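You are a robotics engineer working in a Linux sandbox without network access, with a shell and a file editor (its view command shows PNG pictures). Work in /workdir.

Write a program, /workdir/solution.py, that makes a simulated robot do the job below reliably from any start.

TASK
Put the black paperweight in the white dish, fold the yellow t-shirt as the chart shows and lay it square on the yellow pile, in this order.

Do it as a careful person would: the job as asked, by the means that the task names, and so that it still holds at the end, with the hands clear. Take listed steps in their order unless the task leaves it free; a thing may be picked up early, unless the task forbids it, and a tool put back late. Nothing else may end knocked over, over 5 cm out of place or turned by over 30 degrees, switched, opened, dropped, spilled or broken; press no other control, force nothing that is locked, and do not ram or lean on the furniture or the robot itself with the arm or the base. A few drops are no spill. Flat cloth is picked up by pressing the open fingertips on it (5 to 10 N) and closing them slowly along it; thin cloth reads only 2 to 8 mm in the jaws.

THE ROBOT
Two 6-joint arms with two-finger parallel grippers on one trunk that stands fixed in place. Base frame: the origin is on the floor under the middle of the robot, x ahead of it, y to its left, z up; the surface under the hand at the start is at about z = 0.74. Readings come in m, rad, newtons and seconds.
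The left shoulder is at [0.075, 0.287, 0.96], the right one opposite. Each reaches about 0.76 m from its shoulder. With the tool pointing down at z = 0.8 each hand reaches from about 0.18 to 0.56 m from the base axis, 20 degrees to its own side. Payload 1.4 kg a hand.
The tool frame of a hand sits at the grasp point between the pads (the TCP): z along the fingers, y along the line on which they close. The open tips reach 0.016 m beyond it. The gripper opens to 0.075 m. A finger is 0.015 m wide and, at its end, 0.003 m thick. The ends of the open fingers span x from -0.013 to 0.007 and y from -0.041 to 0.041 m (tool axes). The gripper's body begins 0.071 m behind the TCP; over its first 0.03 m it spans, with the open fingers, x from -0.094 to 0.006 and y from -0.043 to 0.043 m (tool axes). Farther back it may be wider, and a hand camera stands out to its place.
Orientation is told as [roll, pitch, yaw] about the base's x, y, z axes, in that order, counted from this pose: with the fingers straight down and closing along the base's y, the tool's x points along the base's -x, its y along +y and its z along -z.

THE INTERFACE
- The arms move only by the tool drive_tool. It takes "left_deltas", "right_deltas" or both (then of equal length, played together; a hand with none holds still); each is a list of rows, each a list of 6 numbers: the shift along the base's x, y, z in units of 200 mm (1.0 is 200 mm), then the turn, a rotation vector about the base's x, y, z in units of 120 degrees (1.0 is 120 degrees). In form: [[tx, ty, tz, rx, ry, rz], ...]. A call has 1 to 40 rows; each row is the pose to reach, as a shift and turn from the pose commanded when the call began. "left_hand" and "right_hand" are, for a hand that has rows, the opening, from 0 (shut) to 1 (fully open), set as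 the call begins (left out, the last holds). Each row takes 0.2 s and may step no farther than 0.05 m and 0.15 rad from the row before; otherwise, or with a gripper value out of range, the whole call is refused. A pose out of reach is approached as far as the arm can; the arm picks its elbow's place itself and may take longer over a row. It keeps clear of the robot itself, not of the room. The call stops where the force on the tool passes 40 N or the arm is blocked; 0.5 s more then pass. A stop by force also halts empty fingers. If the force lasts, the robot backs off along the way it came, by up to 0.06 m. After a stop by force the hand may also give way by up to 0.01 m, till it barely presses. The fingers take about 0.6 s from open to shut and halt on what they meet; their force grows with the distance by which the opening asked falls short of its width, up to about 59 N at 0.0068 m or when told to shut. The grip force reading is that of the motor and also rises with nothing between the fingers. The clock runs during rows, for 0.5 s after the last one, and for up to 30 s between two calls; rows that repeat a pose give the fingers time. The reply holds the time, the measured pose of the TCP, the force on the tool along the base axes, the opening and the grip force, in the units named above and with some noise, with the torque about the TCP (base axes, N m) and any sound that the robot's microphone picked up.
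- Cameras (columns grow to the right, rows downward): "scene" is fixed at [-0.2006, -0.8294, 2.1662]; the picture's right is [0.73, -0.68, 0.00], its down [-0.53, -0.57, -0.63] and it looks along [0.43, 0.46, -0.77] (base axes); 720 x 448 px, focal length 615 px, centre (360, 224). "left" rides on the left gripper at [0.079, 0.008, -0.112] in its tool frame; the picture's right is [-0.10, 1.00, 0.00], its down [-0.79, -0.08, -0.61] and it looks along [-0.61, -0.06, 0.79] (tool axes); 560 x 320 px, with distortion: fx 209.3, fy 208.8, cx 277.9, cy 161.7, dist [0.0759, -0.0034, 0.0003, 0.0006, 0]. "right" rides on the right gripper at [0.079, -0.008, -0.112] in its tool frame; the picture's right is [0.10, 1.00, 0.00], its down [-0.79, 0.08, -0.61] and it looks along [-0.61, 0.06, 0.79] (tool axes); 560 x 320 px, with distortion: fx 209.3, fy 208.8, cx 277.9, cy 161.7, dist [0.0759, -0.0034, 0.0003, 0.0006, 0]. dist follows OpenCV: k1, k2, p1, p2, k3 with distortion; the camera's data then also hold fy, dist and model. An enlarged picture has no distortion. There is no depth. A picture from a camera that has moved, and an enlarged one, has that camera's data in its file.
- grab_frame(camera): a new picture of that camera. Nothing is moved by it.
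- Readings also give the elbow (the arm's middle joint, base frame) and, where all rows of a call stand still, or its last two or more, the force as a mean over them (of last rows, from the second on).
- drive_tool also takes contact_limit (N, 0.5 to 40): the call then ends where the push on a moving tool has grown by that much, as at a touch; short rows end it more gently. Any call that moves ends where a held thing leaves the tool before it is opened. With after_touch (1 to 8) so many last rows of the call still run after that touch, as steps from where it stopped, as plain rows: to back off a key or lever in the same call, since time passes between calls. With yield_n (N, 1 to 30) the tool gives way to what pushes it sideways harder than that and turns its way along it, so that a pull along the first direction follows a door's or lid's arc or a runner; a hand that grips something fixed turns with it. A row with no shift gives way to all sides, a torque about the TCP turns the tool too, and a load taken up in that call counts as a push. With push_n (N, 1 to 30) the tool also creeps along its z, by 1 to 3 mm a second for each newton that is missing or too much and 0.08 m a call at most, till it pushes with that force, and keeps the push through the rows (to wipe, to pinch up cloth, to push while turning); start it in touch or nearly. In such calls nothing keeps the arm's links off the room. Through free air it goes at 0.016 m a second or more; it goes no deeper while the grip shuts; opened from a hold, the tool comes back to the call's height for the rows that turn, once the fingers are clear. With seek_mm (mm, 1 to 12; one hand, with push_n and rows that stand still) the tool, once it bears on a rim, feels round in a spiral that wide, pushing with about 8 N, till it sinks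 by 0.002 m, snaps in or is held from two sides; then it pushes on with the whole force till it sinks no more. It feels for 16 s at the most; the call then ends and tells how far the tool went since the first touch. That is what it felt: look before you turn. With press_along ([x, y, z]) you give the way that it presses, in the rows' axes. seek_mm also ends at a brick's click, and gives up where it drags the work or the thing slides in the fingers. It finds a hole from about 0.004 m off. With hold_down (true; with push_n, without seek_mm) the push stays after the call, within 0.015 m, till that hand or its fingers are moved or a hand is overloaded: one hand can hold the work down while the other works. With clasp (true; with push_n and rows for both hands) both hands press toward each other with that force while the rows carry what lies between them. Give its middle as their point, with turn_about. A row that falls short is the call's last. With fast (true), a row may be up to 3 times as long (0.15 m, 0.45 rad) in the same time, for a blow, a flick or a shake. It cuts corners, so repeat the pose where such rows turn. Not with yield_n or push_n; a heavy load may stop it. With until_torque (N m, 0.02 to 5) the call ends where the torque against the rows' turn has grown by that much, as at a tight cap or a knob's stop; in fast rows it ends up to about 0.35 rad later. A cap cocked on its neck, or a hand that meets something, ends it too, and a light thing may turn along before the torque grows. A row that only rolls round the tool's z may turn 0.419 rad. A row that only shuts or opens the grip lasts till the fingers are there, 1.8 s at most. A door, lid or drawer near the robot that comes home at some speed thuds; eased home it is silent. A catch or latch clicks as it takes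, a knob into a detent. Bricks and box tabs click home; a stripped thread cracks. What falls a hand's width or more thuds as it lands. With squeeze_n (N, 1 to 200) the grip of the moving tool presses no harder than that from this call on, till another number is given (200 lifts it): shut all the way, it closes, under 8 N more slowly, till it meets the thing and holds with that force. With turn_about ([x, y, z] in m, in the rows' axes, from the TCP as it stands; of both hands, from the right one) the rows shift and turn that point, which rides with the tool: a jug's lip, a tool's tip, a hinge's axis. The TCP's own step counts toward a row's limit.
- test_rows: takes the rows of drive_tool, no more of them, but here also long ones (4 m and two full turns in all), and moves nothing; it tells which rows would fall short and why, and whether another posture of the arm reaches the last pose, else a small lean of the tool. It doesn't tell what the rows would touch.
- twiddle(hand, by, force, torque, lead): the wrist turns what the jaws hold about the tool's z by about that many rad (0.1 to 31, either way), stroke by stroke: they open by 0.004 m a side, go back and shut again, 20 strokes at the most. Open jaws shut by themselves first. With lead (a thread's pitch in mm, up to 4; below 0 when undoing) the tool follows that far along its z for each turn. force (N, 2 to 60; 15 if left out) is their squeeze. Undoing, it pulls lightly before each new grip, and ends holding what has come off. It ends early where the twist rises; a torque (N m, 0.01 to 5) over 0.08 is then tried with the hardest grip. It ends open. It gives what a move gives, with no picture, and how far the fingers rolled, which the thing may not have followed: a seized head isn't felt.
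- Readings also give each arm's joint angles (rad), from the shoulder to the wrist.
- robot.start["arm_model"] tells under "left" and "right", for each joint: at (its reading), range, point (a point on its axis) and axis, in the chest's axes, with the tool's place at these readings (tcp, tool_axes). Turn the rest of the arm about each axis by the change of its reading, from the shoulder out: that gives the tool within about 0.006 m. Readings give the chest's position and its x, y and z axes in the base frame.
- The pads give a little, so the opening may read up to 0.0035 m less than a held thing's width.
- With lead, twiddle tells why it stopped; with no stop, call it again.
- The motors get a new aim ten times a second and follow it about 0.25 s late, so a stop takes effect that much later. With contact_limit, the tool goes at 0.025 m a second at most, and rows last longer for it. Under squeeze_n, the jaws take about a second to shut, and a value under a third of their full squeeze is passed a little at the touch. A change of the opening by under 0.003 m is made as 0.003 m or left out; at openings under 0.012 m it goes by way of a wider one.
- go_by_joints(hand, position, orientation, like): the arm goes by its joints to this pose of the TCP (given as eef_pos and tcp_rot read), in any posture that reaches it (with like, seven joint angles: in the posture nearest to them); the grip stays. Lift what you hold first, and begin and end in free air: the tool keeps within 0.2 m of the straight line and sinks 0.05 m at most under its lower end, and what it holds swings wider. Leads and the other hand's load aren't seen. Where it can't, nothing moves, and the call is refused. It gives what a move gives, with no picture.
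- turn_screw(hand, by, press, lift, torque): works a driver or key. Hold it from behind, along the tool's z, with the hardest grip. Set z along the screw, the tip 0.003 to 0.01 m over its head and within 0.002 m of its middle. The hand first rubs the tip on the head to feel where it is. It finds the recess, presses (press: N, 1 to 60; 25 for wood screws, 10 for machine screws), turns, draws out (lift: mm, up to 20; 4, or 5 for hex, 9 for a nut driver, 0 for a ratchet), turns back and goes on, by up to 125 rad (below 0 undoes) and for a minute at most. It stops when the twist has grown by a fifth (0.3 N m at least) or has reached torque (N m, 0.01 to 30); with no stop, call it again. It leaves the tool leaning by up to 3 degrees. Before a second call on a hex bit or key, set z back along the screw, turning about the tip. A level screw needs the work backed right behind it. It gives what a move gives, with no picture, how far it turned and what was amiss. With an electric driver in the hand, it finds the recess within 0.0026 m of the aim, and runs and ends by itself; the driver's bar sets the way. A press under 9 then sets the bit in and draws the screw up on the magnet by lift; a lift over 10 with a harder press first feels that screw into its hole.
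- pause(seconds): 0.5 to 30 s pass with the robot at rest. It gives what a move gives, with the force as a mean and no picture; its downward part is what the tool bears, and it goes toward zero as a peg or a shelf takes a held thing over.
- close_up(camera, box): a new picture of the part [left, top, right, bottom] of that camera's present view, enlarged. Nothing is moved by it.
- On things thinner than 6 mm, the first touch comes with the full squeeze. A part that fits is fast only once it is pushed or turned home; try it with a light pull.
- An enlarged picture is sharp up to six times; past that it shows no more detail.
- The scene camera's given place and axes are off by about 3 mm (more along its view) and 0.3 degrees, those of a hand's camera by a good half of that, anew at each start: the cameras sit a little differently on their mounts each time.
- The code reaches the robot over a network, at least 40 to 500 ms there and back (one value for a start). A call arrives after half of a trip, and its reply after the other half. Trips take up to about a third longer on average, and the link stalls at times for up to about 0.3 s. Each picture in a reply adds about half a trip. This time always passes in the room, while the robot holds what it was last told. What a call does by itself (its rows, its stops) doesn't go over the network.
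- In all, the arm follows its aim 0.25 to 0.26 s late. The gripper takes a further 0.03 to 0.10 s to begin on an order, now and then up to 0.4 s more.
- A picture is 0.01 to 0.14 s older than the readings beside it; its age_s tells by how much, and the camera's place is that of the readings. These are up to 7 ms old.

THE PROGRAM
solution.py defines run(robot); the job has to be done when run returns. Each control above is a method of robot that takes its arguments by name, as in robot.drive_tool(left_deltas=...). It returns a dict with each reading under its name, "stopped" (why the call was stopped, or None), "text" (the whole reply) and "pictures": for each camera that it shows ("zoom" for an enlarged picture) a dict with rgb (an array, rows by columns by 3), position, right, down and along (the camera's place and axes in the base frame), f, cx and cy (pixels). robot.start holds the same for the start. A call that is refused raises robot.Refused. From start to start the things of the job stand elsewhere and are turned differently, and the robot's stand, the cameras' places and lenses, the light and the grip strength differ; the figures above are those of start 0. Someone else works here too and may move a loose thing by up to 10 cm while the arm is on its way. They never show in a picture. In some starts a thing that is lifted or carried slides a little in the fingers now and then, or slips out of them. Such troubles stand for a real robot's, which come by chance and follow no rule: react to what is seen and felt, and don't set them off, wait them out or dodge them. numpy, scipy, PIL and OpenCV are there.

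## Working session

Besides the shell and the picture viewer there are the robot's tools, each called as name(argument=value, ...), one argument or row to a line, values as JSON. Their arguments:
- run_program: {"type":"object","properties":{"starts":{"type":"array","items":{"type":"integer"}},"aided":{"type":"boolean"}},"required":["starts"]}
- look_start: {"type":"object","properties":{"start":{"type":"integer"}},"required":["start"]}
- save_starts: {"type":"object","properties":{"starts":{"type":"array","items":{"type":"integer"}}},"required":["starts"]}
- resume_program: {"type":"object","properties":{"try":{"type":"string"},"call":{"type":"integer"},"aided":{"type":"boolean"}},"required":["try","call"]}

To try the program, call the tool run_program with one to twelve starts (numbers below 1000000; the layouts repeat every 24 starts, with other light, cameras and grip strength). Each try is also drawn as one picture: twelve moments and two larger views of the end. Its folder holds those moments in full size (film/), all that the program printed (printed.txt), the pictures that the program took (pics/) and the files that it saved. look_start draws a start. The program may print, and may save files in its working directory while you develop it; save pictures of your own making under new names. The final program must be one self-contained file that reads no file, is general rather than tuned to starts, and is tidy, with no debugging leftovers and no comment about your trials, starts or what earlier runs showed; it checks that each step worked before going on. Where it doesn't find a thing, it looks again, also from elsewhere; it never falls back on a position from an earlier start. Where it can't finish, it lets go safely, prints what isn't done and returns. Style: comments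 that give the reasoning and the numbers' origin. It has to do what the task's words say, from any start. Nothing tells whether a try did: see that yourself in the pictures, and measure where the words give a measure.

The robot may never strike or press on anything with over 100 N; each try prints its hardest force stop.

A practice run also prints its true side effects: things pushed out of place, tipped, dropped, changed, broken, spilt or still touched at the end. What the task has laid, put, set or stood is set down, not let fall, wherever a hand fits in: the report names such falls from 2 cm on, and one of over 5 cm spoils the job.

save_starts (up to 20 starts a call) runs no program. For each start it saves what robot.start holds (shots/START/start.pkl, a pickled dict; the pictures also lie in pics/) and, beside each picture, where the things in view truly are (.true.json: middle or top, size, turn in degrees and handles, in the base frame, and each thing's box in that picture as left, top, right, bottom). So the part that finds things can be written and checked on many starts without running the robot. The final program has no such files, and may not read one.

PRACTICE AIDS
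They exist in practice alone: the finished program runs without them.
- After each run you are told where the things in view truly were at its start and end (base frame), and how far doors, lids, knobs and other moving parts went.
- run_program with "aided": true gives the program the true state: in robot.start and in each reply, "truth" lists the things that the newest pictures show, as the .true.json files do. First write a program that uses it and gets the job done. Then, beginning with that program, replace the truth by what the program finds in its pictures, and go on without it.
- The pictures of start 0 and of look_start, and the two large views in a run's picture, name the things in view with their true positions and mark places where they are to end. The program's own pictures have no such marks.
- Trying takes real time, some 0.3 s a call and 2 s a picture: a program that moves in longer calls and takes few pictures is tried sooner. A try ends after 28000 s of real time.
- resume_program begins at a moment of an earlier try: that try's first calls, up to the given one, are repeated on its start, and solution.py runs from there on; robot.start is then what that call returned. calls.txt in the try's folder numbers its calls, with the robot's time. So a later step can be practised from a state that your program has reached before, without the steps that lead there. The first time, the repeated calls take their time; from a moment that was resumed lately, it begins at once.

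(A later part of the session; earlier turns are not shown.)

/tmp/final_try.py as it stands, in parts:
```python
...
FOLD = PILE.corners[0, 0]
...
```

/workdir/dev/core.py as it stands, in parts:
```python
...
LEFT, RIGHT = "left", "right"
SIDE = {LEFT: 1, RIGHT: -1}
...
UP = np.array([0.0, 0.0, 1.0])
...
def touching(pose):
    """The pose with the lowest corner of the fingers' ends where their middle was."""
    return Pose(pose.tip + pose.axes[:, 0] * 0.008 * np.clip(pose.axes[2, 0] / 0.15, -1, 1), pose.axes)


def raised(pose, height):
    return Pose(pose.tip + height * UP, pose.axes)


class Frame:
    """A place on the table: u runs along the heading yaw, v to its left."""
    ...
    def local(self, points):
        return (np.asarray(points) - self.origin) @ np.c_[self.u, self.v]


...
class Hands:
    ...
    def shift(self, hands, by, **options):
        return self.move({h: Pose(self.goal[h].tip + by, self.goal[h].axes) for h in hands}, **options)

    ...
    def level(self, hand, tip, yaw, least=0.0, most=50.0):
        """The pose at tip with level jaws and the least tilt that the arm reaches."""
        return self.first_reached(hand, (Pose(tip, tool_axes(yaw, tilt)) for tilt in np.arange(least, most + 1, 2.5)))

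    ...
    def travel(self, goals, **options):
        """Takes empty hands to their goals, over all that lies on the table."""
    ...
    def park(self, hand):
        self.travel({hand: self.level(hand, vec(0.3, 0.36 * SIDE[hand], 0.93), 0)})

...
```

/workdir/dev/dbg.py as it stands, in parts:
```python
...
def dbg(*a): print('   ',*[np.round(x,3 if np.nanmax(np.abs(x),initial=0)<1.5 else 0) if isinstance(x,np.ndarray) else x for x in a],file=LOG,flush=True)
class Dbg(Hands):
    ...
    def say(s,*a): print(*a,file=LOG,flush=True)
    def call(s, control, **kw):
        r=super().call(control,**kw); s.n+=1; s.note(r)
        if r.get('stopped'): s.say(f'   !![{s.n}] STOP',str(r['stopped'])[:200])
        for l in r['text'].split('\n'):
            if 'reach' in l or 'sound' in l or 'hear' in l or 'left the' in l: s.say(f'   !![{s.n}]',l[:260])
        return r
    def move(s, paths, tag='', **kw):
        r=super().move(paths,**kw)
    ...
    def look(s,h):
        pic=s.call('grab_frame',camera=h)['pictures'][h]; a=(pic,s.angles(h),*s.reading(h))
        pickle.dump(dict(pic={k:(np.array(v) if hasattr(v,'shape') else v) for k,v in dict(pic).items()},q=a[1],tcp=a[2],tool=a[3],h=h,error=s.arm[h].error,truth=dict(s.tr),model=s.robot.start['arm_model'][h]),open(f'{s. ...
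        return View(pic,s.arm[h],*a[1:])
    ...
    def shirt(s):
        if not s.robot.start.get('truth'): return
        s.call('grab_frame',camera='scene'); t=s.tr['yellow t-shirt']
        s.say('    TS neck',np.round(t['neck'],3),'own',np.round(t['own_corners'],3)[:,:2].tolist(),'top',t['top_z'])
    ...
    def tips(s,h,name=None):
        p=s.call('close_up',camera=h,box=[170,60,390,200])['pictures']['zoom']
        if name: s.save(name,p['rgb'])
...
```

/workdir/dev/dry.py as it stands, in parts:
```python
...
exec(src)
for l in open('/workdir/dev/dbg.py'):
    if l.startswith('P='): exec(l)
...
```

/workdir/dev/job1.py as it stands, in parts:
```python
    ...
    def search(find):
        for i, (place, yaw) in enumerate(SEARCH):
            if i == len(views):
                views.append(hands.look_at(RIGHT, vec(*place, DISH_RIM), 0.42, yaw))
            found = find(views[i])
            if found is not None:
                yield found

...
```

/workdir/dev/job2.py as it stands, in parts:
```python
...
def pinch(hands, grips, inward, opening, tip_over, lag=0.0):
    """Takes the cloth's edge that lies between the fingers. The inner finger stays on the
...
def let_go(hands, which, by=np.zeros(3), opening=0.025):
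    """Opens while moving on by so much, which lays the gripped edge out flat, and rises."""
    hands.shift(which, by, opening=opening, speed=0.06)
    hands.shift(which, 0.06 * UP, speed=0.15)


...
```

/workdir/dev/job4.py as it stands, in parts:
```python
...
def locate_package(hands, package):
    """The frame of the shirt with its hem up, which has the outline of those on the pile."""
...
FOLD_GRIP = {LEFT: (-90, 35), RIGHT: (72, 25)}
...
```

View /tmp/pv95.png

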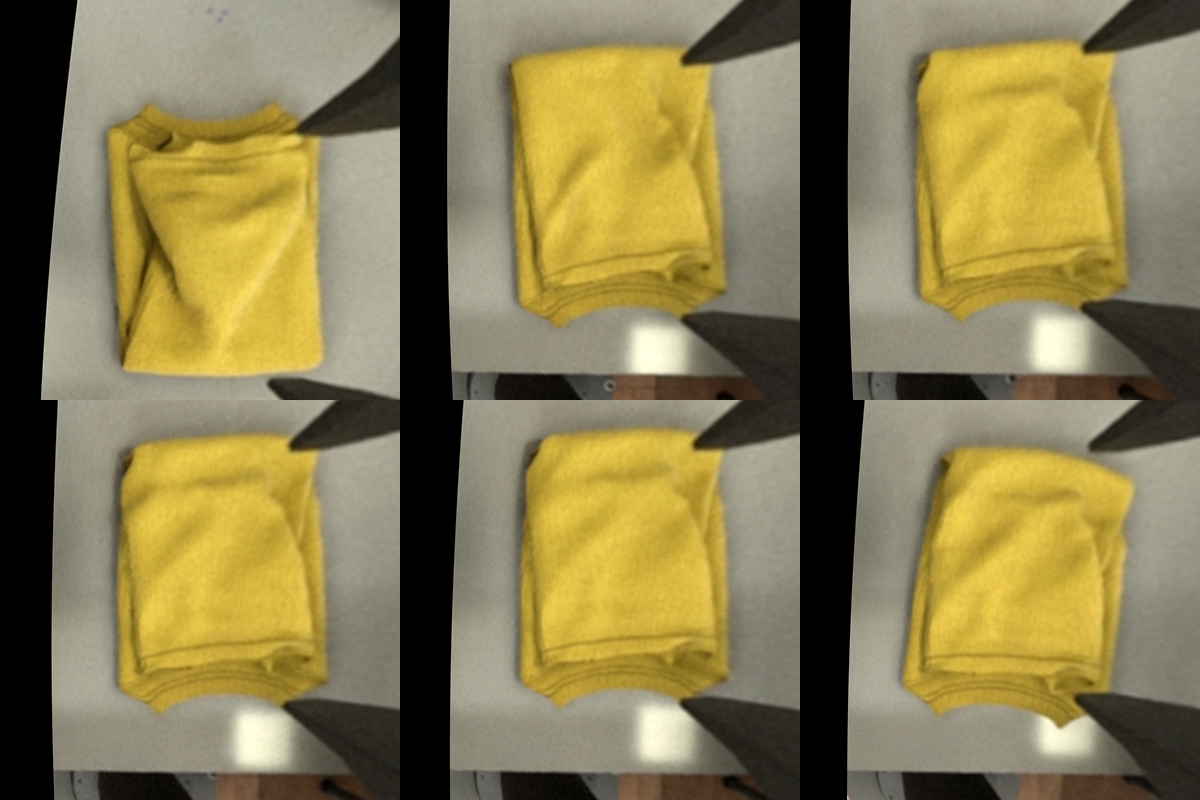

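View /workdir/runs/074_start95/film/10_284s.png

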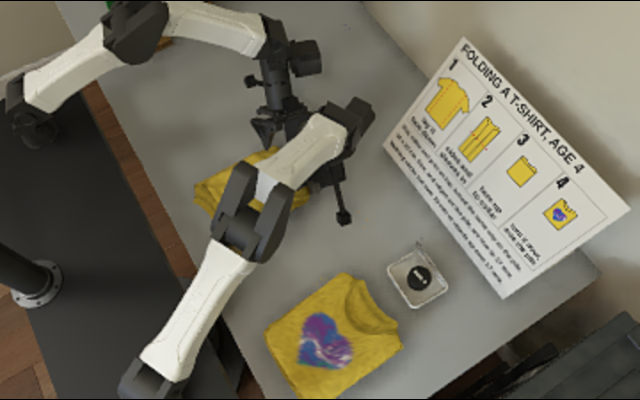

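```bash
cd /workdir; cat dev/build.py; sed -n 1,75p dev/job1.py; ls dev; ls shots | tr '\n' ' '
```

```text
import sys,glob,pickle,os,json
K={}
for d in glob.glob('/workdir/shots/*/start.pkl'):
    st=pickle.load(open(d,'rb')); K[int(d.split('/')[-2])]=list(st['left_eef_pos'])+list(st['right_eef_pos'])
names=[a for a in sys.argv[1:] if not a.startswith('@')]; cal=[a[1:] for a in sys.argv[1:] if a.startswith('@')]
C=dict(json.load(open(f'/workdir/runs/{cal[0]}/cal.json')),start=int(cal[0].split('start')[1])) if cal else None
s=''.join(open(f'/workdir/dev/{n}.py').read() for n in names).replace('__KEYS__',repr(K)).replace('__CAL__',repr(C))
if 'def main(' in s: s+='''
def run(robot):
    try: main(robot)
    except Exception:
        import traceback; open('log.txt','a').write('CRASH '+traceback.format_exc())
'''
compile(s,'solution.py','exec'); open('/workdir/solution.py','w').write(s)


# ---------------------------------------------------------------------------- first look

# Places over the shirt (u, v, height), turns and tilts: unlike views tell the joints' errors apart.
SURVEY = (0.27, 0.19, 0.13, -40, 0), (0.12, 0.15, 0.16, 30, -5), (0.09, 0.16, 0.09, -40, -10)


def survey(hands):
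    """Finds the flat shirt, and learns from it where hands and cameras truly are."""
    for y in (0.24, 0.14, 0.32):
        hands.travel({LEFT: hands.level(LEFT, vec(0.38, y, 0.94), -75),
                      RIGHT: hands.level(RIGHT, vec(0.36, y - 0.38, 0.94), 80)}, opening=FULL_OPENING, rest=2)
        views = [hands.look(hand) for hand in SIDE]
        shirt = rough_place(FLAT_SHIRT, views[0], SHIRT_HEIGHTS, range(-20, 21, 4), (0.3, 0.1), 0.3)
        shirt, counts = calibrate(views, shirt, (0.06, 0.04, 0.02, 0.01))
        if min(counts) > 60:
            for u, v, height, turn, tilt in SURVEY:
                goals = {}
                for hand, side in SIDE.items():
                    tip = np.maximum(shirt(u, side * v, height), (0.27, -1, 0))
                    goals[hand] = hands.level(hand, tip, hands.arm[hand].bearing(tip) + side * turn, tilt)
                hands.travel(goals, rest=2)
                views += [hands.look(hand) for hand in SIDE]
                shirt, counts = calibrate(views, shirt, (0.025, 0.01, 0.005))
            hands.surveyed(shirt,counts)  #D
            if min(counts) > 60:
                return shirt
        for arm in hands.arm.values():
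            arm.error = np.zeros(12)
    raise Trouble("the shirt was not found lying flat")


# ---------------------------------------------------------------------------- the paperweight

# Places on the robot's right, and headings, from which to search that side of the table.
SEARCH = ((0.44, -0.3), 90), ((0.5, -0.38), 90), ((0.5, -0.2), 90), ((0.4, -0.3), 0), ((0.58, -0.28), 0)
RIGHT_SIDE = vec(0.48, -0.27)
# The fingertips stay this far over the paperweight's foot, clear of the pile and the dish.
GRIP_HEIGHT = 0.007
# Stretched out to the dish with the load, the arm ends this much short of its goal.
LOADED_SHORT = 0.005


def right_side(hands):
    """Returns search(find), which yields what find makes of one view after another of the
    table's right side. Each picture is taken when it is first needed."""
    views = []

    def search(find):
        for i, (place, yaw) in enumerate(SEARCH):
            if i == len(views):
                views.append(hands.look_at(RIGHT, vec(*place, DISH_RIM), 0.42, yaw))
            found = find(views[i])
            if found is not None:
                yield found

    return search


def first(findings, what):
    for found in findings:
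        if found is not None:
            return found
    raise Trouble(f"the {what} was not found")


def piles(search):
    return search(lambda view: find_pile(view, vec(0.38, -0.28), 0.2))


def confirm_dish(hands, near):
    """The dish and the view that shows it from close by, if it is near there."""
    for _ in range(2):
        view = hands.look_at(RIGHT, near, 0.25, hands.arm[RIGHT].bearing(near))
an12.py
an9.py
build.py
camfit.py
camfit2.py
camfit3.py
camfit4.py
cols.py
core.py
dbg.py
dry.py
e1.py
e10.py
e11.py
e12.py
e13.py
e14.py
e15.py
e16.py
e17.py
e18.py
e19.py
e2.py
e20.py
e21.py
e22.py
e23.py
e24.py
e25.py
e26.py
e27.py
e28.py
e29.py
e3.py
e30.py
e31.py
e32.py
e33.py
e34.py
e35.py
e36.py
e4.py
e5.py
e6.py
e7.py
e8.py
e9.py
ed.py
fin.py
final.py
find.py
fitcal.py
fitcal2.py
fitcal3.py
gfit.py
gfit2.py
grid.py
head.txt
job1.py
job2.py
job3.py
job4.py
job5.py
kin.py
late.py
ld.py
lg.sh
lib0.py
lib1.py
mk.py
off.py
pin.sh
pks.py
probe.py
recal.py
rect.py
see.py
sh.py
sheet.py
side2.py
side3.py
side4.py
side5.py
sm.sh
spheres.pkl
steps.py
t1.py
t_slide.py
tmpl.py
var.py
xp.py
zs.py
0 1 10 11 14 19 2 20 22 24 25 26 27 28 29 3 30 31 32 33 34 35 4 5 6 7 8 9 
```

save_starts(
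  starts=[95],
)

```text
shots/95: start.pkl, pics/000_scene.true.json, pics/000_right.true.json, pics/000_left.true.json
```

```bash
cd /workdir; for r in 070 071 072 073; do for d in runs/${r}_start*; do s=${d##*start}; [ -f $d/log.txt ] && echo -n "$r/$s: " && awk '/MARK spun/{f=1} f&&/ pinch /{print}' $d/log.txt | sed -E 's/.* l \[[^]]*\] e=(\[[^]]*\]).*o=([0-9.]+) \| r \[[^]]*\] e=(\[[^]]*\]).*o=([0-9.]+)/\2 \4;/' | tr '\n' ' '; echo; done; done 2>/dev/null | grep .
```

```text
070/20: 
071/36: 5.9 7.4; 
071/37: 5.9 5.9; 
071/38: 6.6 6.6; 
071/39: 5.7 6.6; 5.7 6.0; 
071/40: 7.2 6.5; 
071/41: 6.7 5.8; 7.5 6.4; 
071/42: 7.5 5.5; 6.4 5.5; 
071/43: 7.6 6.5; 
071/44: 5.9 6.5; 
071/45: 6.6 6.8; 
071/46: 7.4 5.9; 
071/47: 6.6 6.4; 
072/120: 5.7 6.0; 5.0 5.0; 5.5 3.7; 
072/121: 6.8 6.8; 
072/122: 7.1 6.7; 
072/123: 6.1 6.5; 
072/124: 5.6 5.4; 6.1 6.2; 
072/125: 4.0 6.8; 6.5 6.1; 
072/126: 6.1 6.1; 
072/127: 6.6 5.7; 6.9 5.4; 
072/36: 5.9 6.8; 
072/37: 7.4 6.7; 
072/39: 7.2 5.8; 6.2 6.0; 
072/40: 6.1 6.1; 
073/60: 6.4 6.7; 
073/61: 5.7 6.1; 6.1 6.1; 
073/62: 6.5 6.1; 
073/63: 7.0 5.2; 4.8 3.0; 6.3 1.9; 
073/64: 7.0 5.7; 8.1 5.9; 
073/65: 7.9 6.3; 
073/66: 5.2 6.3; 5.4 5.8; 
073/67: 7.3 6.6; 
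073/68: 5.6 6.6; 5.9 6.3; 
073/69: 5.8 7.5; 6.5 5.8; 
073/70: 6.7 6.1; 
073/71: 7.0 7.4; 
```

```bash
cd /workdir; cat dev/recal.py | head -40; cat dev/ld.py; cat dev/xp.py | head -30; cat dev/steps.py | head -40
```

```text
"""Rebuilds views and calibration of a final-build try from its pictures."""
import glob,json,pickle,sys,numpy as np,cv2
src=''.join(open(f'/workdir/dev/{n}.py').read() for n in 'core see job1 job2 job3 job4'.split())
src='\n'.join(l for l in src.split('\n') if not l.rstrip().endswith('#D')); exec(src)
def load(run,s):
    st=pickle.load(open(f'/workdir/shots/{s}/start.pkl','rb')); arms={h:Arm(h,st['arm_model'][h],np.array(st['chest position'])) for h in SIDE}; M={}
    for h in SIDE:
        p=st['pictures'][h]; tool=Rotation.from_euler('xyz',st[h+'_tcp_rot']).as_matrix()@FINGERS_DOWN
        M[h]=tool.T@(np.array(p['position'])-st[h+'_eef_pos']),tool.T@np.c_[p['right'],p['down'],p['along']]
    def view(f):
        h=f.split('_')[-1][:-4]; c=json.load(open(f[:-3]+'json')); c={k:np.array(v) if isinstance(v,list) else v for k,v in c.items()}; c['rgb']=cv2.imread(f)[...,::-1].copy()
        tool=Rotation.from_matrix(np.c_[c['right'],c['down'],c['along']]@np.linalg.inv(M[h][1])).as_matrix(); tcp=c['position']-tool@M[h][0]
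        q,_=arms[h].solve(Pose(tcp+tool@TIP,tool),arms[h].mid,error=np.zeros(12)); return View(c,arms[h],q,tcp,tool)
    fs=[f for f in sorted(glob.glob(f'/workdir/runs/{run}_start{s}/pics/*.png')) if 'scene' not in f and '/000_' not in f]
    return st,arms,fs,view
if __name__=='__main__':
  for s in sys.argv[2:]:
    st,arms,fs,view=load(sys.argv[1],s); print(s,[f.split('/')[-1][:5] for f in fs])
    V=[view(f) for f in fs[:20]]
    # drive_tool also returns pictures: keep the ones of grab_frame
    V=V[:8]
    S=rough_place(FLAT_SHIRT,V[0],SHIRT_HEIGHTS,range(-20,21,4),(0.3,0.1),0.3); S,c=calibrate(V[:2],S,(0.06,0.04,0.02,0.01))
    for n in 4,6,8: S,c=calibrate(V[:n],S,(0.025,0.01,0.005))
    print(S.origin,S.yaw,c)
    cal=dict(model=st['arm_model'],error={h:arms[h].error.tolist() for h in SIDE},S=[*S.origin[:2],S.yaw])
    for f in fs[-8:]:
        if 'right' in f:
            P=find_pile(view(f),vec(0.35,-0.3),0.2); print(f[-13:],P and (P.origin[:2].round(3),round(P.yaw,1)))
    json.dump(cal,open(f'/workdir/runs/{sys.argv[1]}_start{s}/cal.json','w'))
import pickle,glob,sys,numpy as np,cv2
G={}
def dbg(*a):
    if G.get('verbose'): print('   ',*a)
G['dbg']=dbg
exec(''.join(open(f'/workdir/dev/{n}.py').read() for n in 'core see job1 job2 job3 job4'.split()),G)
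globals().update({k:v for k,v in G.items() if not k.startswith('__')})
def load(p):
    d=pickle.load(open(p,'rb')); a=Arm(d['h'],d['model'],np.array([0,0,0.96])); a.error=np.array(d['error'])
    return View(d['pic'],a,d['q'],d['tcp'],d['tool']),d['truth']


_lay=lay_on_pile
def lay_on_pile(hands, package, pile):
    try: _lay(hands, package, pile)
    except Trouble as e: hands.say('CRASH',e); return
    Q=Frame(*json.load(open('cal.json'))['laid'])
    def at(u,v,h,yaw=72,tilt=25):
        tip=Q(u,v,OVER_PILE+h)
        return hands.first_reached(RIGHT,(Pose(tip,lean(Q.yaw,m)@tool_axes(Q.yaw+y,tilt)) for y in (yaw,50) for m in np.arange(-near_stand(tip[0]-0.02),30,2.5)))
    for v in 0,-0.04,0.04:
        p=at(-0.075,v,0.014)
        hands.travel({RIGHT:raised(p,0.05)},opening=0.02)
        hands.move({RIGHT:[p,p._replace(press=5),p,raised(p,0.05)]},speed=0.08,tag='pat')
    hands.verdict('pat')
    wipe(hands,{RIGHT:[at(-0.055,0,0.02),at(-0.1,0,0.02)]},0,1.5); hands.verdict('back')
    hands.park(RIGHT); hands.side_cam(Q); hands.snap('back',half=0.15); hands.park(LEFT)
    wipe(hands,{RIGHT:[at(-0.085,0,0.02),at(-0.045,0,0.02)]},0,1.5); hands.verdict('forth')
    hands.things()

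def survey(b):
    b.move({LEFT:b.reachable(LEFT,vec(0.38,0.24,0.94),-75),RIGHT:b.reachable(RIGHT,vec(0.36,-0.14,0.94),80)},rest=1,tag='v1')
    views=[b.look(h) for h in SIDE]
    S=rough_shirt(views[0]); T=b.true_shirt(); anchor=np.r_[T.origin[:2],T.yaw]
    S,n=calibrate(views,S,(0.06,0.04,0.02,0.01))
    e=lambda S:np.r_[(S.origin-T.origin)[:2]*1e3,S.yaw-T.yaw].round(1)
    for u,v,z,turn,tilt in ((0.27,0.19,0.87,-40,0),(0.12,0.15,0.9,30,-5),(0.09,0.16,0.83,-40,-10)):
        g={}
        for h,sg in SIDE.items():
            p=S(u,sg*v,z-TABLE); p[0]=max(p[0],0.27); g[h]=b.reachable(h,p,b.arm[h].bearing(p)+sg*turn,tilt)
        b.move(g,rest=1)
        views+=[b.look(h) for h in SIDE]
        S,n=calibrate(views,S,(0.025,0.01,0.005))
    b.say('shirt',e(S),n)
    S,n=calibrate(views,S,(0.01,0.005),anchor)
    json.dump(dict(model=b.robot.start['arm_model'],error={h:b.arm[h].error.tolist() for h in SIDE},S=[*S.origin[:2],S.yaw]),open('cal.json','w'))
    return S
def up(p,h): return Pose(p.tip+h*UP,p.axes)
def weight(b):
    W=np.array(b.tr['black paperweight']['centre']); D=np.array(b.tr['white dish']['centre'])
    put=b.reachable(RIGHT,vec(D[0],D[1],0.751),b.arm[RIGHT].bearing(D),least=5)
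    tilt=np.degrees(np.arccos(-put.axes[2,2]))
    take=Pose(vec(W[0],W[1],0.787),tool_axes(b.arm[RIGHT].bearing(W),tilt))
    b.move({RIGHT:[up(take,0.08)]},opening=0.075); b.move({RIGHT:take},speed=0.1,tag='at w')
    b.set_opening([RIGHT],0,squeeze_n=30,rest=2,tag='grip')
    b.move({RIGHT:[up(take,0.06),up(put,0.09),up(put,0.02)]},tag='carry'); b.move({RIGHT:Pose(put.tip,put.axes,3)},speed=0.05,rest=1,tag='put')
    b.set_opening([RIGHT],0.06); b.move({RIGHT:up(put,0.1)})
def state(b):
    t=b.tr['yellow t-shirt']; b.say({k:t[k] for k in ('own_corners','neck','top_z','corners') if k in t})
def reach(b,h,p,yaw,least,most=47):
    return touching(p,b.reachable(h,p,yaw,least,most).axes)
def pinch(b,g,opening,slide,force=6):
    hs=list(g)
    b.move({h:up(p,0.012) for h,p in g.items()},opening=opening,speed=0.12,tag='low')
    b.move({h:[p,Pose(p.tip,p.axes,force)] for h,p in g.items()},speed=0.06,tag='press')
    if b.pics:
        for h in hs: b.tips(h,'a'+h[0])
    b.move({h:Pose(p.tip+0.5*slide[h],p.axes,force) for h,p in g.items()},opening=opening/2,speed=0.05,squeeze_n=30)
    b.move({h:Pose(p.tip+slide[h],p.axes,force) for h,p in g.items()},opening=0,speed=0.05,rest=2,tag='pinch')
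```

```bash
cd /workdir; python3 dev/recal.py 074 95; cat > dev/e37.py <<'EOF'

def main(robot):
    hands = Dbg(robot)
    pile = Frame(0.365, -0.342, 4)
    hands.park(RIGHT)
    package = locate_package(hands, Frame(0.35, 0.02, 184))
    hands.shirt()
    opening = 0.056
    for clear, tip_over in VARIANTS:
        edge = Frame(*package(FOLD, 0)[:2], (package.yaw % 360) - 180)
        hands.say('EDGE', edge.origin.round(4), round(edge.yaw,1), 'true', (edge.local(np.array(hands.tr['yellow t-shirt']['corners']))*1e3).round().tolist())
        places = {hand: edge(clear - opening / 2, side * 0.07, 0.003) for hand, side in SIDE.items()}
        grips = {hand: touching(hands.level(hand, places[hand], edge.yaw + yaw, tilt))
                 for hand, (yaw, tilt) in FOLD_GRIP.items()}
        hands.travel({hand: raised(grip, 0.08) for hand, grip in grips.items()}, opening=opening)
        pinch(hands, grips, -edge.u, opening, tip_over=tip_over, lag=0.012)
        for h in SIDE: hands.tips(h, 'held'+h[0])
        hands.shift(SIDE, 0.03 * edge.u + 0.005 * UP, speed=0.08)
        let_go(hands, SIDE, 0.02 * edge.u, opening)
        hands.park(RIGHT)
        package = locate_package(hands, package)
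        hands.shirt()
VARIANTS = [(0.016, 18), (0.016, 18)]
EOF
python3 - <<'EOF'
import re
s=open('/workdir/dev/dbg.py').read()
if 'XTIPS' not in s:
    s=s.replace("        return r\n    def look(s,h):","        if tag=='press' and globals().get('XTIPS'):\n            for h in paths: s.tips(h,'press'+h[0])\n        return r\n    def look(s,h):")
    open('/workdir/dev/dbg.py','w').write(s)
EOF
echo "XTIPS=1" >> dev/e37.py
python3 dev/build.py core see dbg job1 job2 job3 job4 e37 @074_start95
```

```text
95 ['002_l', '003_r', '006_l', '007_r', '009_l', '010_r', '013_l', '014_r', '018_r', '021_r', '023_r', '026_r', '034_r', '043_r', '046_r', '050_l', '053_l', '064_r', '066_r', '068_r', '071_r', '079_l', '081_l', '085_l', '095_r', '097_r', '099_r', '106_l', '112_l', '114_l', '115_r', '124_l', '125_r', '128_l', '129_r', '136_l', '142_l', '146_r', '160_l', '174_l', '187_l', '199_l']
[0.20928878 0.1024747  0.74      ] 0.8243576218496125 [365, 250, 274, 380, 269, 301, 279, 289]
129_right.png None
146_right.png (array([ 0.366, -0.346]), np.float64(4.4))
```

resume_program(
  try="074_start95",
  call=119,
  aided=true,
)

```text
start 95: the program ran to its end; ended at 282 s after 40 calls; force stops 0; side effects: none; picture: runs/076_start95/film.png
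truly, at the start (base frame, m): black paperweight middle [0.347, -0.34, 0.794], turned -87.0 degrees; tee dish top [0.566, -0.33, 0.744], turned -92.0 degrees; yellow t-shirt middle [0.442, 0.105, 0.742], its own corners (two of the hem, then the upper outer ends) [[0.214, -0.066, 0.742], [0.208, 0.267, 0.742], [0.552, 0.359, 0.743], [0.562, -0.145, 0.743]], the middle of its top edge [0.645, 0.109, 0.742], 100% lying open; tote lid middle [0.495, -0.775, 0.886], turned 180.0 degrees; folded yellow t-shirt middle [0.365, -0.342, 0.771], turned -86.0 degrees; folded yellow t-shirt middle [0.365, -0.337, 0.75], turned -88.0 degrees; storage tote middle [0.495, -0.775, 0.737], turned 180.0 degrees; white dish middle [0.566, -0.33, 0.748], turned -92.0 degrees
truly, at the end (base frame, m): black paperweight middle [0.568, -0.333, 0.756], turned -83.0 degrees; tee dish top [0.566, -0.33, 0.744], turned -92.0 degrees; yellow t-shirt middle [0.381, 0.017, 0.753], its own corners (two of the hem, then the upper outer ends) [[0.298, 0.06, 0.757], [0.307, -0.037, 0.756], [0.343, 0.074, 0.749], [0.352, 0.009, 0.751]], the middle of its top edge [0.267, 0.011, 0.742], 25% lying open; folded yellow t-shirt middle [0.365, -0.342, 0.771], turned -86.0 degrees; folded yellow t-shirt middle [0.365, -0.337, 0.75], turned -88.0 degrees; white dish middle [0.566, -0.33, 0.748], turned -92.0 degrees
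```

```bash
cd /workdir; cat runs/076_start95/log.txt | cut -c1-250; ls runs/076_start95; python3 - <<'EOF'
import glob,cv2,numpy as np
fs=sorted(glob.glob('/workdir/runs/076_start95/*_press?.png')+glob.glob('/workdir/runs/076_start95/*_held?.png'))
T=[cv2.putText(cv2.resize(cv2.imread(f),(440,280)),f.split('/')[-1],(4,18),0,0.6,(0,0,255),2) for f in fs]
cv2.imwrite('/tmp/t76.png',np.vstack([np.hstack(T[i:i+4]) for i in range(0,len(T),4)]))
EOF
```

```text
    package [79. 81. 83. 84.] [85. 85. 88. 89.] fold [3. 6. 1.] 0.77 184.3
    TS neck [0.26  0.011 0.742] own [[0.288, 0.061], [0.303, -0.035], [0.333, 0.077], [0.345, 0.013]] top 0.783
EDGE [0.4718 0.03   0.74  ] 4.7 true [[-205.0, -90.0], [-6.0, -84.0], [-3.0, 82.0], [-210.0, 80.0]]
[6] low    t=240 w=30 l [0.451 0.092 0.774] e=[-3  0 -2] 1d F=[0 0 1] o=55.5 | r [ 0.468 -0.033  0.776] e=[0 1 2] 0d F=[0 1 1] o=56.6
    roll [-18.0, 17.1]
[8] press  t=243 w=68 l [0.457 0.092 0.753] e=[-1  0  5] 0d F=[-1  0 11] o=55.1 | r [ 0.467 -0.034  0.751] e=[0 0 4] 0d F=[0 0 9] o=56.2
[11] FAR    t=245 w=98 l [0.451 0.092 0.749] e=[19  1  1] 5d F=[6 0 6] o=26.6 | r [ 0.459 -0.034  0.747] e=[17  3  1] 4d F=[6 1 6] o=25.5
[12] pinch  t=246 w=123 l [0.429 0.09  0.749] e=[11  1  1] 3d F=[ 3 -1  6] o=5.2 | r [ 0.438 -0.034  0.749] e=[11  4  3] 3d F=[3 1 5] o=6.7
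    package [75. 80. 83. 85.] [85. 86. 88. 89.] fold [0. 4. 2.] 0.79 181.5
    TS neck [0.265 0.015 0.742] own [[0.295, 0.065], [0.305, -0.033], [0.34, 0.078], [0.35, 0.014]] top 0.783
EDGE [0.4769 0.0273 0.74  ] 2.9 true [[-205.0, -89.0], [-10.0, -78.0], [-12.0, 78.0], [-209.0, 80.0]]
[23] low    t=264 w=238 l [0.459 0.09  0.775] e=[-3  0 -1] 0d F=[-2  0  2] o=55.9 | r [ 0.47  -0.035  0.777] e=[0 1 3] 0d F=[0 0 2] o=56.2
    roll [-18.0, 17.1]
[25] press  t=268 w=278 l [0.464 0.091 0.753] e=[0 0 5] 0d F=[-1  0  9] o=55.5 | r [ 0.47  -0.037  0.75 ] e=[-1  0  4] 0d F=[0 1 9] o=56.2
[28] FAR    t=269 w=313 l [0.462 0.09  0.749] e=[24  1  1] 6d F=[5 0 5] o=30.3 | r [ 0.465 -0.038  0.748] e=[20  1  1] 4d F=[6 1 5] o=27.8
[29] pinch  t=271 w=348 l [0.454 0.092 0.746] e=[30  4 -2] 7d F=[4 0 4] o=1.9 | r [ 0.44  -0.04   0.748] e=[ 9 -1  2] 2d F=[4 1 6] o=5.6
    package [74. 79. 83. 85.] [85. 87. 89. 89.] fold [2. 7. 4.] 0.66 179.9
    TS neck [0.267 0.011 0.742] own [[0.298, 0.06], [0.307, -0.037], [0.343, 0.074], [0.352, 0.009]] top 0.784
003_left.pkl
003_pk.png
009_pressl.png
010_pressr.png
013_heldl.png
014_heldr.png
020_left.pkl
020_pk.png
026_pressl.png
027_pressr.png
030_heldl.png
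031_heldr.png
037_left.pkl
037_pk.png
cal.json
calls.txt
film
film.png
log.txt
pics
printed.txt
solution.py
```

View /tmp/t76.png

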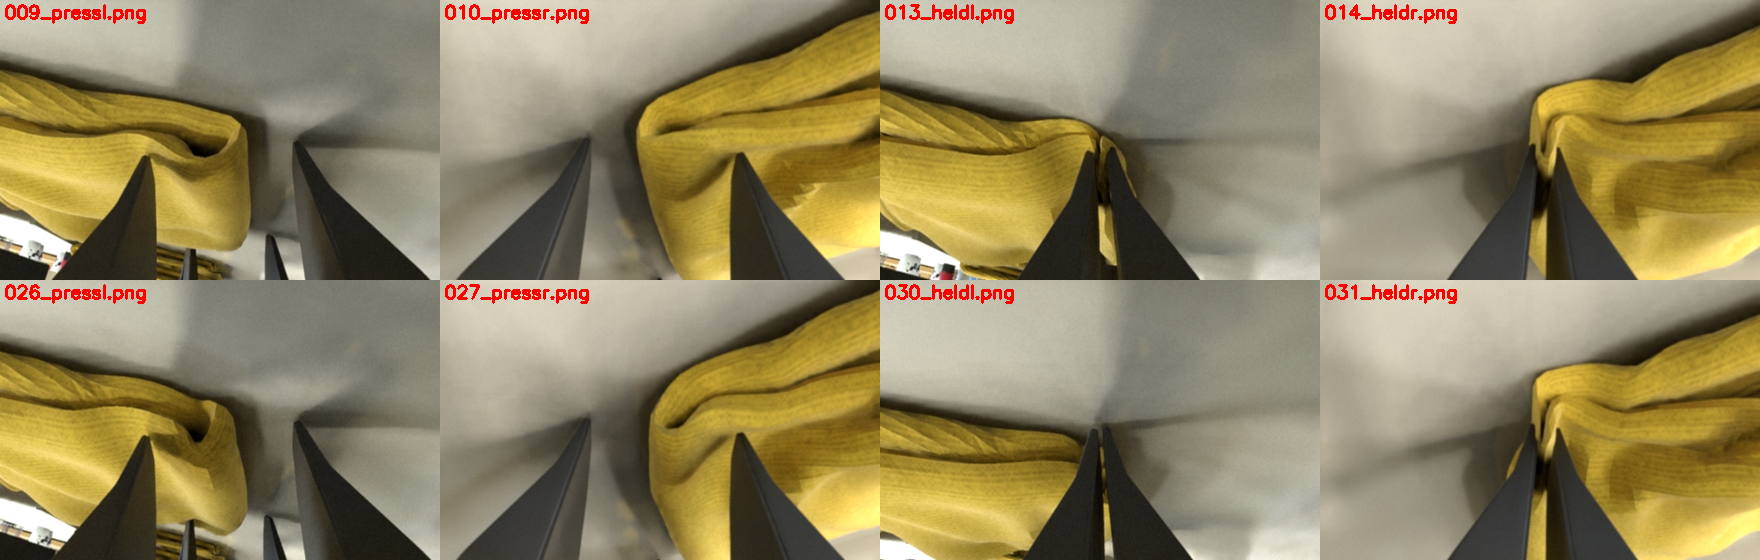

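```bash
cd /workdir; cat > /tmp/an.py <<'EOF'
import glob,re,numpy as np
rows=[]
for d in sorted(glob.glob('runs/0[67]*_start*')):
    try: L=open(d+'/log.txt').read()
    except: continue
    if 'MARK spun' not in L: continue
    L=L.split('MARK spun')[1]
    P=[]
    for l in L.split('\n'):
        if ' pinch ' in l and '| r' in l:
            e=[[int(x) for x in m.split()] for m in re.findall(r'e=\[([^\]]*)\]',l)]; o=[float(x) for x in re.findall(r'o=([\d.]+)',l)]
            P.append((o[0],e[0][0],o[1],e[1][0]))
    v=re.search(r'VERDICT laid corners (\[\[.*?\]\]) neck \[(.*?)\] own (\[\[.*?\]\]) top (\d+)',L)
    if not P: continue
    s=''
    if v:
        c=np.array(eval(v[1])); own=np.array(eval(v[3])); s=f"out {np.abs(c[:,1]).max()-90:3d} hemv {own[0,1]:4d} {own[1,1]:4d} neckv {float(v[2].split()[1]):4.0f}"
    rows.append((min(P[-1][0],P[-1][2]),d[5:].replace('_start','/'),P,s))
for r in sorted(rows)[:60]: print(r[1],r[3],' '.join(f'({a} e{b} | {c} e{d})' for a,b,c,d in r[2]))
A=np.array([(p[0],p[1]) for r in rows for p in r[2][:1]]); B=np.array([(p[2],p[3]) for r in rows for p in r[2][:1]])
print(len(rows),'left',A.mean(0),A.std(0),np.corrcoef(A.T)[0,1],'right',B.mean(0),B.std(0),np.corrcoef(B.T)[0,1])
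o=np.array([(r[0],int(r[3].split()[1]),abs(float(r[3].split()[-1]))) for r in rows if r[3]])
for a,b in (0,5),(5,5.5),(5.5,5.8),(5.8,6.2),(6.2,6.6),(6.6,9):
    m=(o[:,0]>=a)&(o[:,0]<b); print(a,b,m.sum(),o[m,1].mean().round(1),o[m,2].mean().round(1))
EOF
python3 /tmp/an.py
```

```text
073/63 out  37 hemv   88  -97 neckv   51 (7.0 e10 | 5.2 e11) (4.8 e9 | 3.0 e14) (6.3 e12 | 1.9 e13)
072/120 out  23 hemv   46  -63 neckv   27 (5.7 e7 | 6.0 e11) (5.0 e8 | 5.0 e9) (5.5 e11 | 3.7 e9)
072/127 out  13 hemv   59  -54 neckv   14 (6.6 e10 | 5.7 e10) (6.9 e12 | 5.4 e12)
073/66 out   1 hemv   50  -37 neckv   11 (5.2 e9 | 6.3 e12) (5.4 e11 | 5.8 e10)
071/42 out  23 hemv   62  -62 neckv  -25 (7.5 e10 | 5.5 e12) (6.4 e9 | 5.5 e9)
060/106 out   1 hemv   44  -61 neckv    1 (5.9 e12 | 5.6 e12) (5.9 e14 | 5.6 e10)
060/104 out   7 hemv   39  -32 neckv   -7 (6.8 e11 | 5.5 e11) (5.7 e15 | 6.4 e11)
071/39 out  28 hemv  105  -64 neckv   -2 (5.7 e13 | 6.6 e12) (5.7 e13 | 6.0 e12)
073/69 out   8 hemv   63  -47 neckv    7 (5.8 e10 | 7.5 e11) (6.5 e11 | 5.8 e11)
060/103 out   9 hemv   67  -21 neckv    9 (7.6 e11 | 5.3 e10) (8.0 e10 | 5.9 e10)
071/36 out   3 hemv   74  -59 neckv    5 (5.9 e14 | 7.4 e10)
071/37 out  16 hemv   88  -50 neckv   16 (5.9 e13 | 5.9 e10)
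071/44 out  10 hemv   44  -71 neckv   -1 (5.9 e11 | 6.5 e12)
071/46 out  -2 hemv   45  -39 neckv   -6 (7.4 e13 | 5.9 e12)
072/36 out   7 hemv   83  -71 neckv   -3 (5.9 e9 | 6.8 e12)
073/64 out   7 hemv   56  -53 neckv   -4 (7.0 e10 | 5.7 e13) (8.1 e13 | 5.9 e11)
073/68 out  23 hemv   69  -59 neckv  -27 (5.6 e11 | 6.6 e11) (5.9 e12 | 6.3 e12)
072/39 out   9 hemv   60  -45 neckv    9 (7.2 e12 | 5.8 e12) (6.2 e10 | 6.0 e13)
060/105 out   3 hemv   49  -50 neckv    6 (5.3 e9 | 6.8 e12) (6.1 e13 | 6.7 e12)
072/123 out   9 hemv   60  -68 neckv    9 (6.1 e9 | 6.5 e11)
072/124 out   3 hemv   37  -47 neckv    4 (5.6 e6 | 5.4 e13) (6.1 e13 | 6.2 e12)
072/125 out  17 hemv   42  -45 neckv    9 (4.0 e5 | 6.8 e8) (6.5 e11 | 6.1 e9)
072/126 out   7 hemv   40  -47 neckv  -16 (6.1 e10 | 6.1 e11)
072/40 out   3 hemv   41  -68 neckv   -9 (6.1 e11 | 6.1 e11)
073/61 out   6 hemv   47  -54 neckv    7 (5.7 e12 | 6.1 e11) (6.1 e12 | 6.1 e10)
073/62 out  12 hemv   54  -66 neckv   -6 (6.5 e11 | 6.1 e11)
073/70 out   0 hemv   30  -71 neckv   -1 (6.7 e9 | 6.1 e11)
060/101 out  18 hemv   57  -57 neckv   20 (8.2 e12 | 6.3 e10)
060/102 out   1 hemv   41  -59 neckv   -8 (6.3 e9 | 6.9 e10)
060/97 out   6 hemv   59  -25 neckv   15 (7.6 e10 | 6.3 e11)
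073/65 out  12 hemv   47  -42 neckv    3 (7.9 e11 | 6.3 e13)
060/107 out  10 hemv   51  -42 neckv    9 (6.7 e13 | 6.4 e14)
071/41 out   2 hemv   34  -39 neckv  -10 (6.7 e11 | 5.8 e11) (7.5 e13 | 6.4 e9)
071/47 out  15 hemv   60  -54 neckv    6 (6.6 e13 | 6.4 e12)
073/60 out  -1 hemv   53  -46 neckv    9 (6.4 e10 | 6.7 e12)
071/40 out   6 hemv   47  -51 neckv   -7 (7.2 e11 | 6.5 e9)
071/43 out   4 hemv   47  -48 neckv   -5 (7.6 e11 | 6.5 e10)
060/96 out   6 hemv   55  -32 neckv   -2 (6.6 e13 | 7.4 e10)
060/98 out   2 hemv   47  -65 neckv   -9 (6.6 e11 | 7.5 e11)
071/38 out  25 hemv   80  -69 neckv  -16 (6.6 e17 | 6.6 e12)
071/45 out   2 hemv   71  -57 neckv    1 (6.6 e8 | 6.8 e9)
073/67 out   0 hemv   21  -43 neckv   -2 (7.3 e10 | 6.6 e12)
072/122 out  11 hemv   31  -71 neckv  -11 (7.1 e4 | 6.7 e10)
072/37 out  10 hemv   40  -36 neckv   21 (7.4 e9 | 6.7 e10)
072/121 out   2 hemv   43  -73 neckv   10 (6.8 e8 | 6.8 e11)
060/99 out  -5 hemv   54  -49 neckv    4 (7.0 e10 | 7.4 e10)
073/71 out   7 hemv   18  -58 neckv   -4 (7.0 e11 | 7.4 e9)
060/100 out  13 hemv   36  -41 neckv   -4 (7.6 e12 | 7.6 e14)
48 left [ 6.55208333 10.45833333] [0.80699793 2.24497897] 0.24440953641223895 right [ 6.40416667 11.10416667] [0.61473515 1.24565216] -0.19373351181959406
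0 5 2 30.0 39.0
5 5.5 2 7.0 12.5
5.5 5.8 4 14.8 8.8
5.8 6.2 19 7.9 8.1
6.2 6.6 10 7.3 9.2
6.6 9 11 6.6 7.6
```

```bash
cd /workdir; cat > dev/e37.py <<'EOF'

def main(robot):
    hands = Dbg(robot)
    hands.park(RIGHT)
    package = locate_package(hands, Frame(0.35, 0.02, 184))
    for clear, tip_over, v, opening in VARIANTS:
        edge = Frame(*package(FOLD, 0)[:2], (package.yaw % 360) - 180)
        hands.say('EDGE', clear, tip_over, v, opening, edge.origin.round(4), round(edge.yaw,1))
        places = {hand: edge(clear - opening / 2, side * v, 0.003) for hand, side in SIDE.items()}
        grips = {hand: touching(hands.level(hand, places[hand], edge.yaw + yaw, tilt))
                 for hand, (yaw, tilt) in FOLD_GRIP.items()}
        hands.travel({hand: raised(grip, 0.08) for hand, grip in grips.items()}, opening=opening)
        pinch(hands, grips, -edge.u, opening, tip_over=tip_over, lag=0.012)
        for h in SIDE: hands.tips(h, 'held'+h[0])
        hands.shift(SIDE, 0.025 * edge.u + 0.005 * UP, speed=0.08)
        let_go(hands, SIDE, 0.02 * edge.u, opening)
        hands.park(RIGHT)
        package = locate_package(hands, package)
VARIANTS = [(0.016, 18, 0.07, 0.056), (0.016, 18, 0.06, 0.056), (0.012, 14, 0.06, 0.056), (0.012, 18, 0.06, 0.064), (0.016, 18, 0.07, 0.056)]
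EOF
python3 dev/build.py core see dbg job1 job2 job3 job4 e37 @074_start95
```

```text
(no output)
```

resume_program(
  try="074_start95",
  call=119,
  aided=true,
)

```text
start 95: the program ran to its end; ended at 352 s after 75 calls; force stops 0; side effects: none; picture: runs/077_start95/film.png
truly, at the start (base frame, m): black paperweight middle [0.347, -0.34, 0.794], turned -87.0 degrees; tee dish top [0.566, -0.33, 0.744], turned -92.0 degrees; yellow t-shirt middle [0.442, 0.105, 0.742], its own corners (two of the hem, then the upper outer ends) [[0.214, -0.066, 0.742], [0.208, 0.267, 0.742], [0.552, 0.359, 0.743], [0.562, -0.145, 0.743]], the middle of its top edge [0.645, 0.109, 0.742], 100% lying open; tote lid middle [0.495, -0.775, 0.886], turned 180.0 degrees; folded yellow t-shirt middle [0.365, -0.342, 0.771], turned -86.0 degrees; folded yellow t-shirt middle [0.365, -0.337, 0.75], turned -88.0 degrees; storage tote middle [0.495, -0.775, 0.737], turned 180.0 degrees; white dish middle [0.566, -0.33, 0.748], turned -92.0 degrees
truly, at the end (base frame, m): black paperweight middle [0.568, -0.333, 0.756], turned -83.0 degrees; tee dish top [0.566, -0.33, 0.744], turned -92.0 degrees; yellow t-shirt middle [0.37, 0.014, 0.752], its own corners (two of the hem, then the upper outer ends) [[0.291, 0.063, 0.758], [0.297, -0.04, 0.757], [0.331, 0.071, 0.749], [0.339, 0.007, 0.751]], the middle of its top edge [0.254, 0.011, 0.742], 26% lying open; folded yellow t-shirt middle [0.365, -0.342, 0.771], turned -86.0 degrees; folded yellow t-shirt middle [0.365, -0.337, 0.75], turned -88.0 degrees; white dish middle [0.566, -0.33, 0.748], turned -92.0 degrees
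```

```bash
cd /workdir; d=$(ls -d runs/*_start95 | tail -1); echo $d; grep -v "roll\|low" $d/log.txt | cut -c1-200; python3 - $d <<'EOF'
import glob,cv2,numpy as np,sys
fs=sorted(glob.glob(sys.argv[1]+'/*_held?.png'))
T=[cv2.putText(cv2.resize(cv2.imread(f),(352,224)),f.split('/')[-1],(4,18),0,0.6,(0,0,255),2) for f in fs]
cv2.imwrite('/tmp/t77.png',np.vstack([np.hstack(T[0::2]),np.hstack(T[1::2])]))
EOF
```

```text
runs/077_start95
    package [78. 81. 83. 84.] [86. 85. 88. 88.] fold [3. 6. 1.] 0.79 184.0
EDGE 0.016 18 0.07 0.056 [0.4711 0.0301 0.74  ] 4.6
[7] press  t=243 w=86 l [0.455 0.093 0.752] e=[-1  0  5] 1d F=[-1 -1 10] o=55.1 | r [ 0.468 -0.034  0.751] e=[ 0 -1  5] 0d F=[ 3  2 13] o=56.2
[8] FAR    t=245 w=124 l [0.451 0.093 0.748] e=[21  3  1] 5d F=[5 0 6] o=26.6 | r [ 0.458 -0.033  0.748] e=[16  1  2] 4d F=[2 1 6] o=25.5
[9] pinch  t=246 w=165 l [0.429 0.091 0.748] e=[14  2  0] 3d F=[4 0 6] o=5.2 | r [ 0.439 -0.033  0.749] e=[11  3  3] 3d F=[3 2 6] o=5.9
    package [74. 79. 82. 84.] [85. 86. 88. 89.] fold [0. 4. 2.] 0.76 182.5
EDGE 0.016 18 0.06 0.056 [0.4707 0.0257 0.74  ] 3.9
[21] press  t=267 w=328 l [0.455 0.079 0.752] e=[-1  0  5] 1d F=[-2  0 11] o=55.5 | r [ 0.464 -0.029  0.751] e=[-1 -1  5] 0d F=[-2  0 10] o=56.2
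[22] FAR    t=268 w=358 l [0.447 0.077 0.749] e=[17  0  1] 4d F=[4 0 6] o=27.4 | r [ 0.458 -0.028  0.748] e=[19  2  2] 4d F=[5 2 5] o=27.0
[23] pinch  t=270 w=400 l [0.428 0.074 0.751] e=[12 -2  3] 3d F=[4 0 6] o=5.9 | r [ 0.435 -0.028  0.749] e=[10  3  3] 2d F=[3 2 6] o=5.6
    package [76. 81. 84. 85.] [85. 86. 89. 88.] fold [3. 6. 2.] 0.77 180.5
EDGE 0.012 14 0.06 0.056 [0.4716 0.0221 0.74  ] 1.6
[35] press  t=291 w=561 l [0.454 0.075 0.751] e=[-1 -1  4] 0d F=[ 0 -1 10] o=55.5 | r [ 0.46  -0.031  0.75 ] e=[-2  0  3] 1d F=[ 1  0 11] o=55.5
[37] pinch  t=294 w=657 l [0.428 0.073 0.751] e=[12 -2  3] 3d F=[ 3 -1  6] o=6.3 | r [ 0.432 -0.026  0.75 ] e=[10  6  4] 3d F=[4 1 6] o=6.7
    package [77. 81. 84. 85.] [86. 86. 88. 88.] fold [4. 6. 1.] 0.71 181.0
EDGE 0.012 18 0.06 0.064 [0.4748 0.0223 0.74  ] 2.3
[49] press  t=314 w=794 l [0.455 0.075 0.754] e=[-1  1  7] 1d F=[-2  0 10] o=64.8 | r [ 0.46  -0.031  0.752] e=[0 0 6] 1d F=[ 1  2 11] o=63.6
[50] FAR    t=316 w=833 l [0.449 0.074 0.749] e=[21  1  2] 5d F=[4 0 6] o=31.1 | r [ 0.454 -0.032  0.748] e=[22  0  2] 5d F=[6 2 5] o=31.1
[51] pinch  t=317 w=878 l [0.424 0.072 0.751] e=[12 -1  3] 2d F=[ 3 -1  6] o=7.0 | r [ 0.425 -0.03   0.749] e=[9 3 3] 2d F=[2 2 6] o=7.0
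    package [76. 81. 83. 85.] [85. 86. 88. 89.] fold [2. 6. 1.] 0.81 180.5
EDGE 0.016 18 0.07 0.056 [0.4688 0.0183 0.74  ] 1.6
[63] press  t=338 w=1021 l [0.456 0.082 0.753] e=[-1  0  5] 0d F=[-2 -1 10] o=55.5 | r [ 0.461 -0.045  0.75 ] e=[-1  0  4] 0d F=[-3  0  9] o=55.1
[64] FAR    t=339 w=1049 l [0.454 0.081 0.749] e=[23  0  1] 5d F=[ 5 -1  6] o=30.3 | r [ 0.457 -0.046  0.748] e=[21  0  1] 5d F=[4 0 7] o=30.0
[65] pinch  t=341 w=1084 l [0.439 0.083 0.747] e=[23  2 -1] 5d F=[4 0 3] o=4.1 | r [ 0.431 -0.045  0.749] e=[9 1 2] 2d F=[3 1 8] o=5.6
    package [76. 80. 83. 85.] [86. 86. 88. 89.] fold [3. 7. 3.] 0.7 179.2
```

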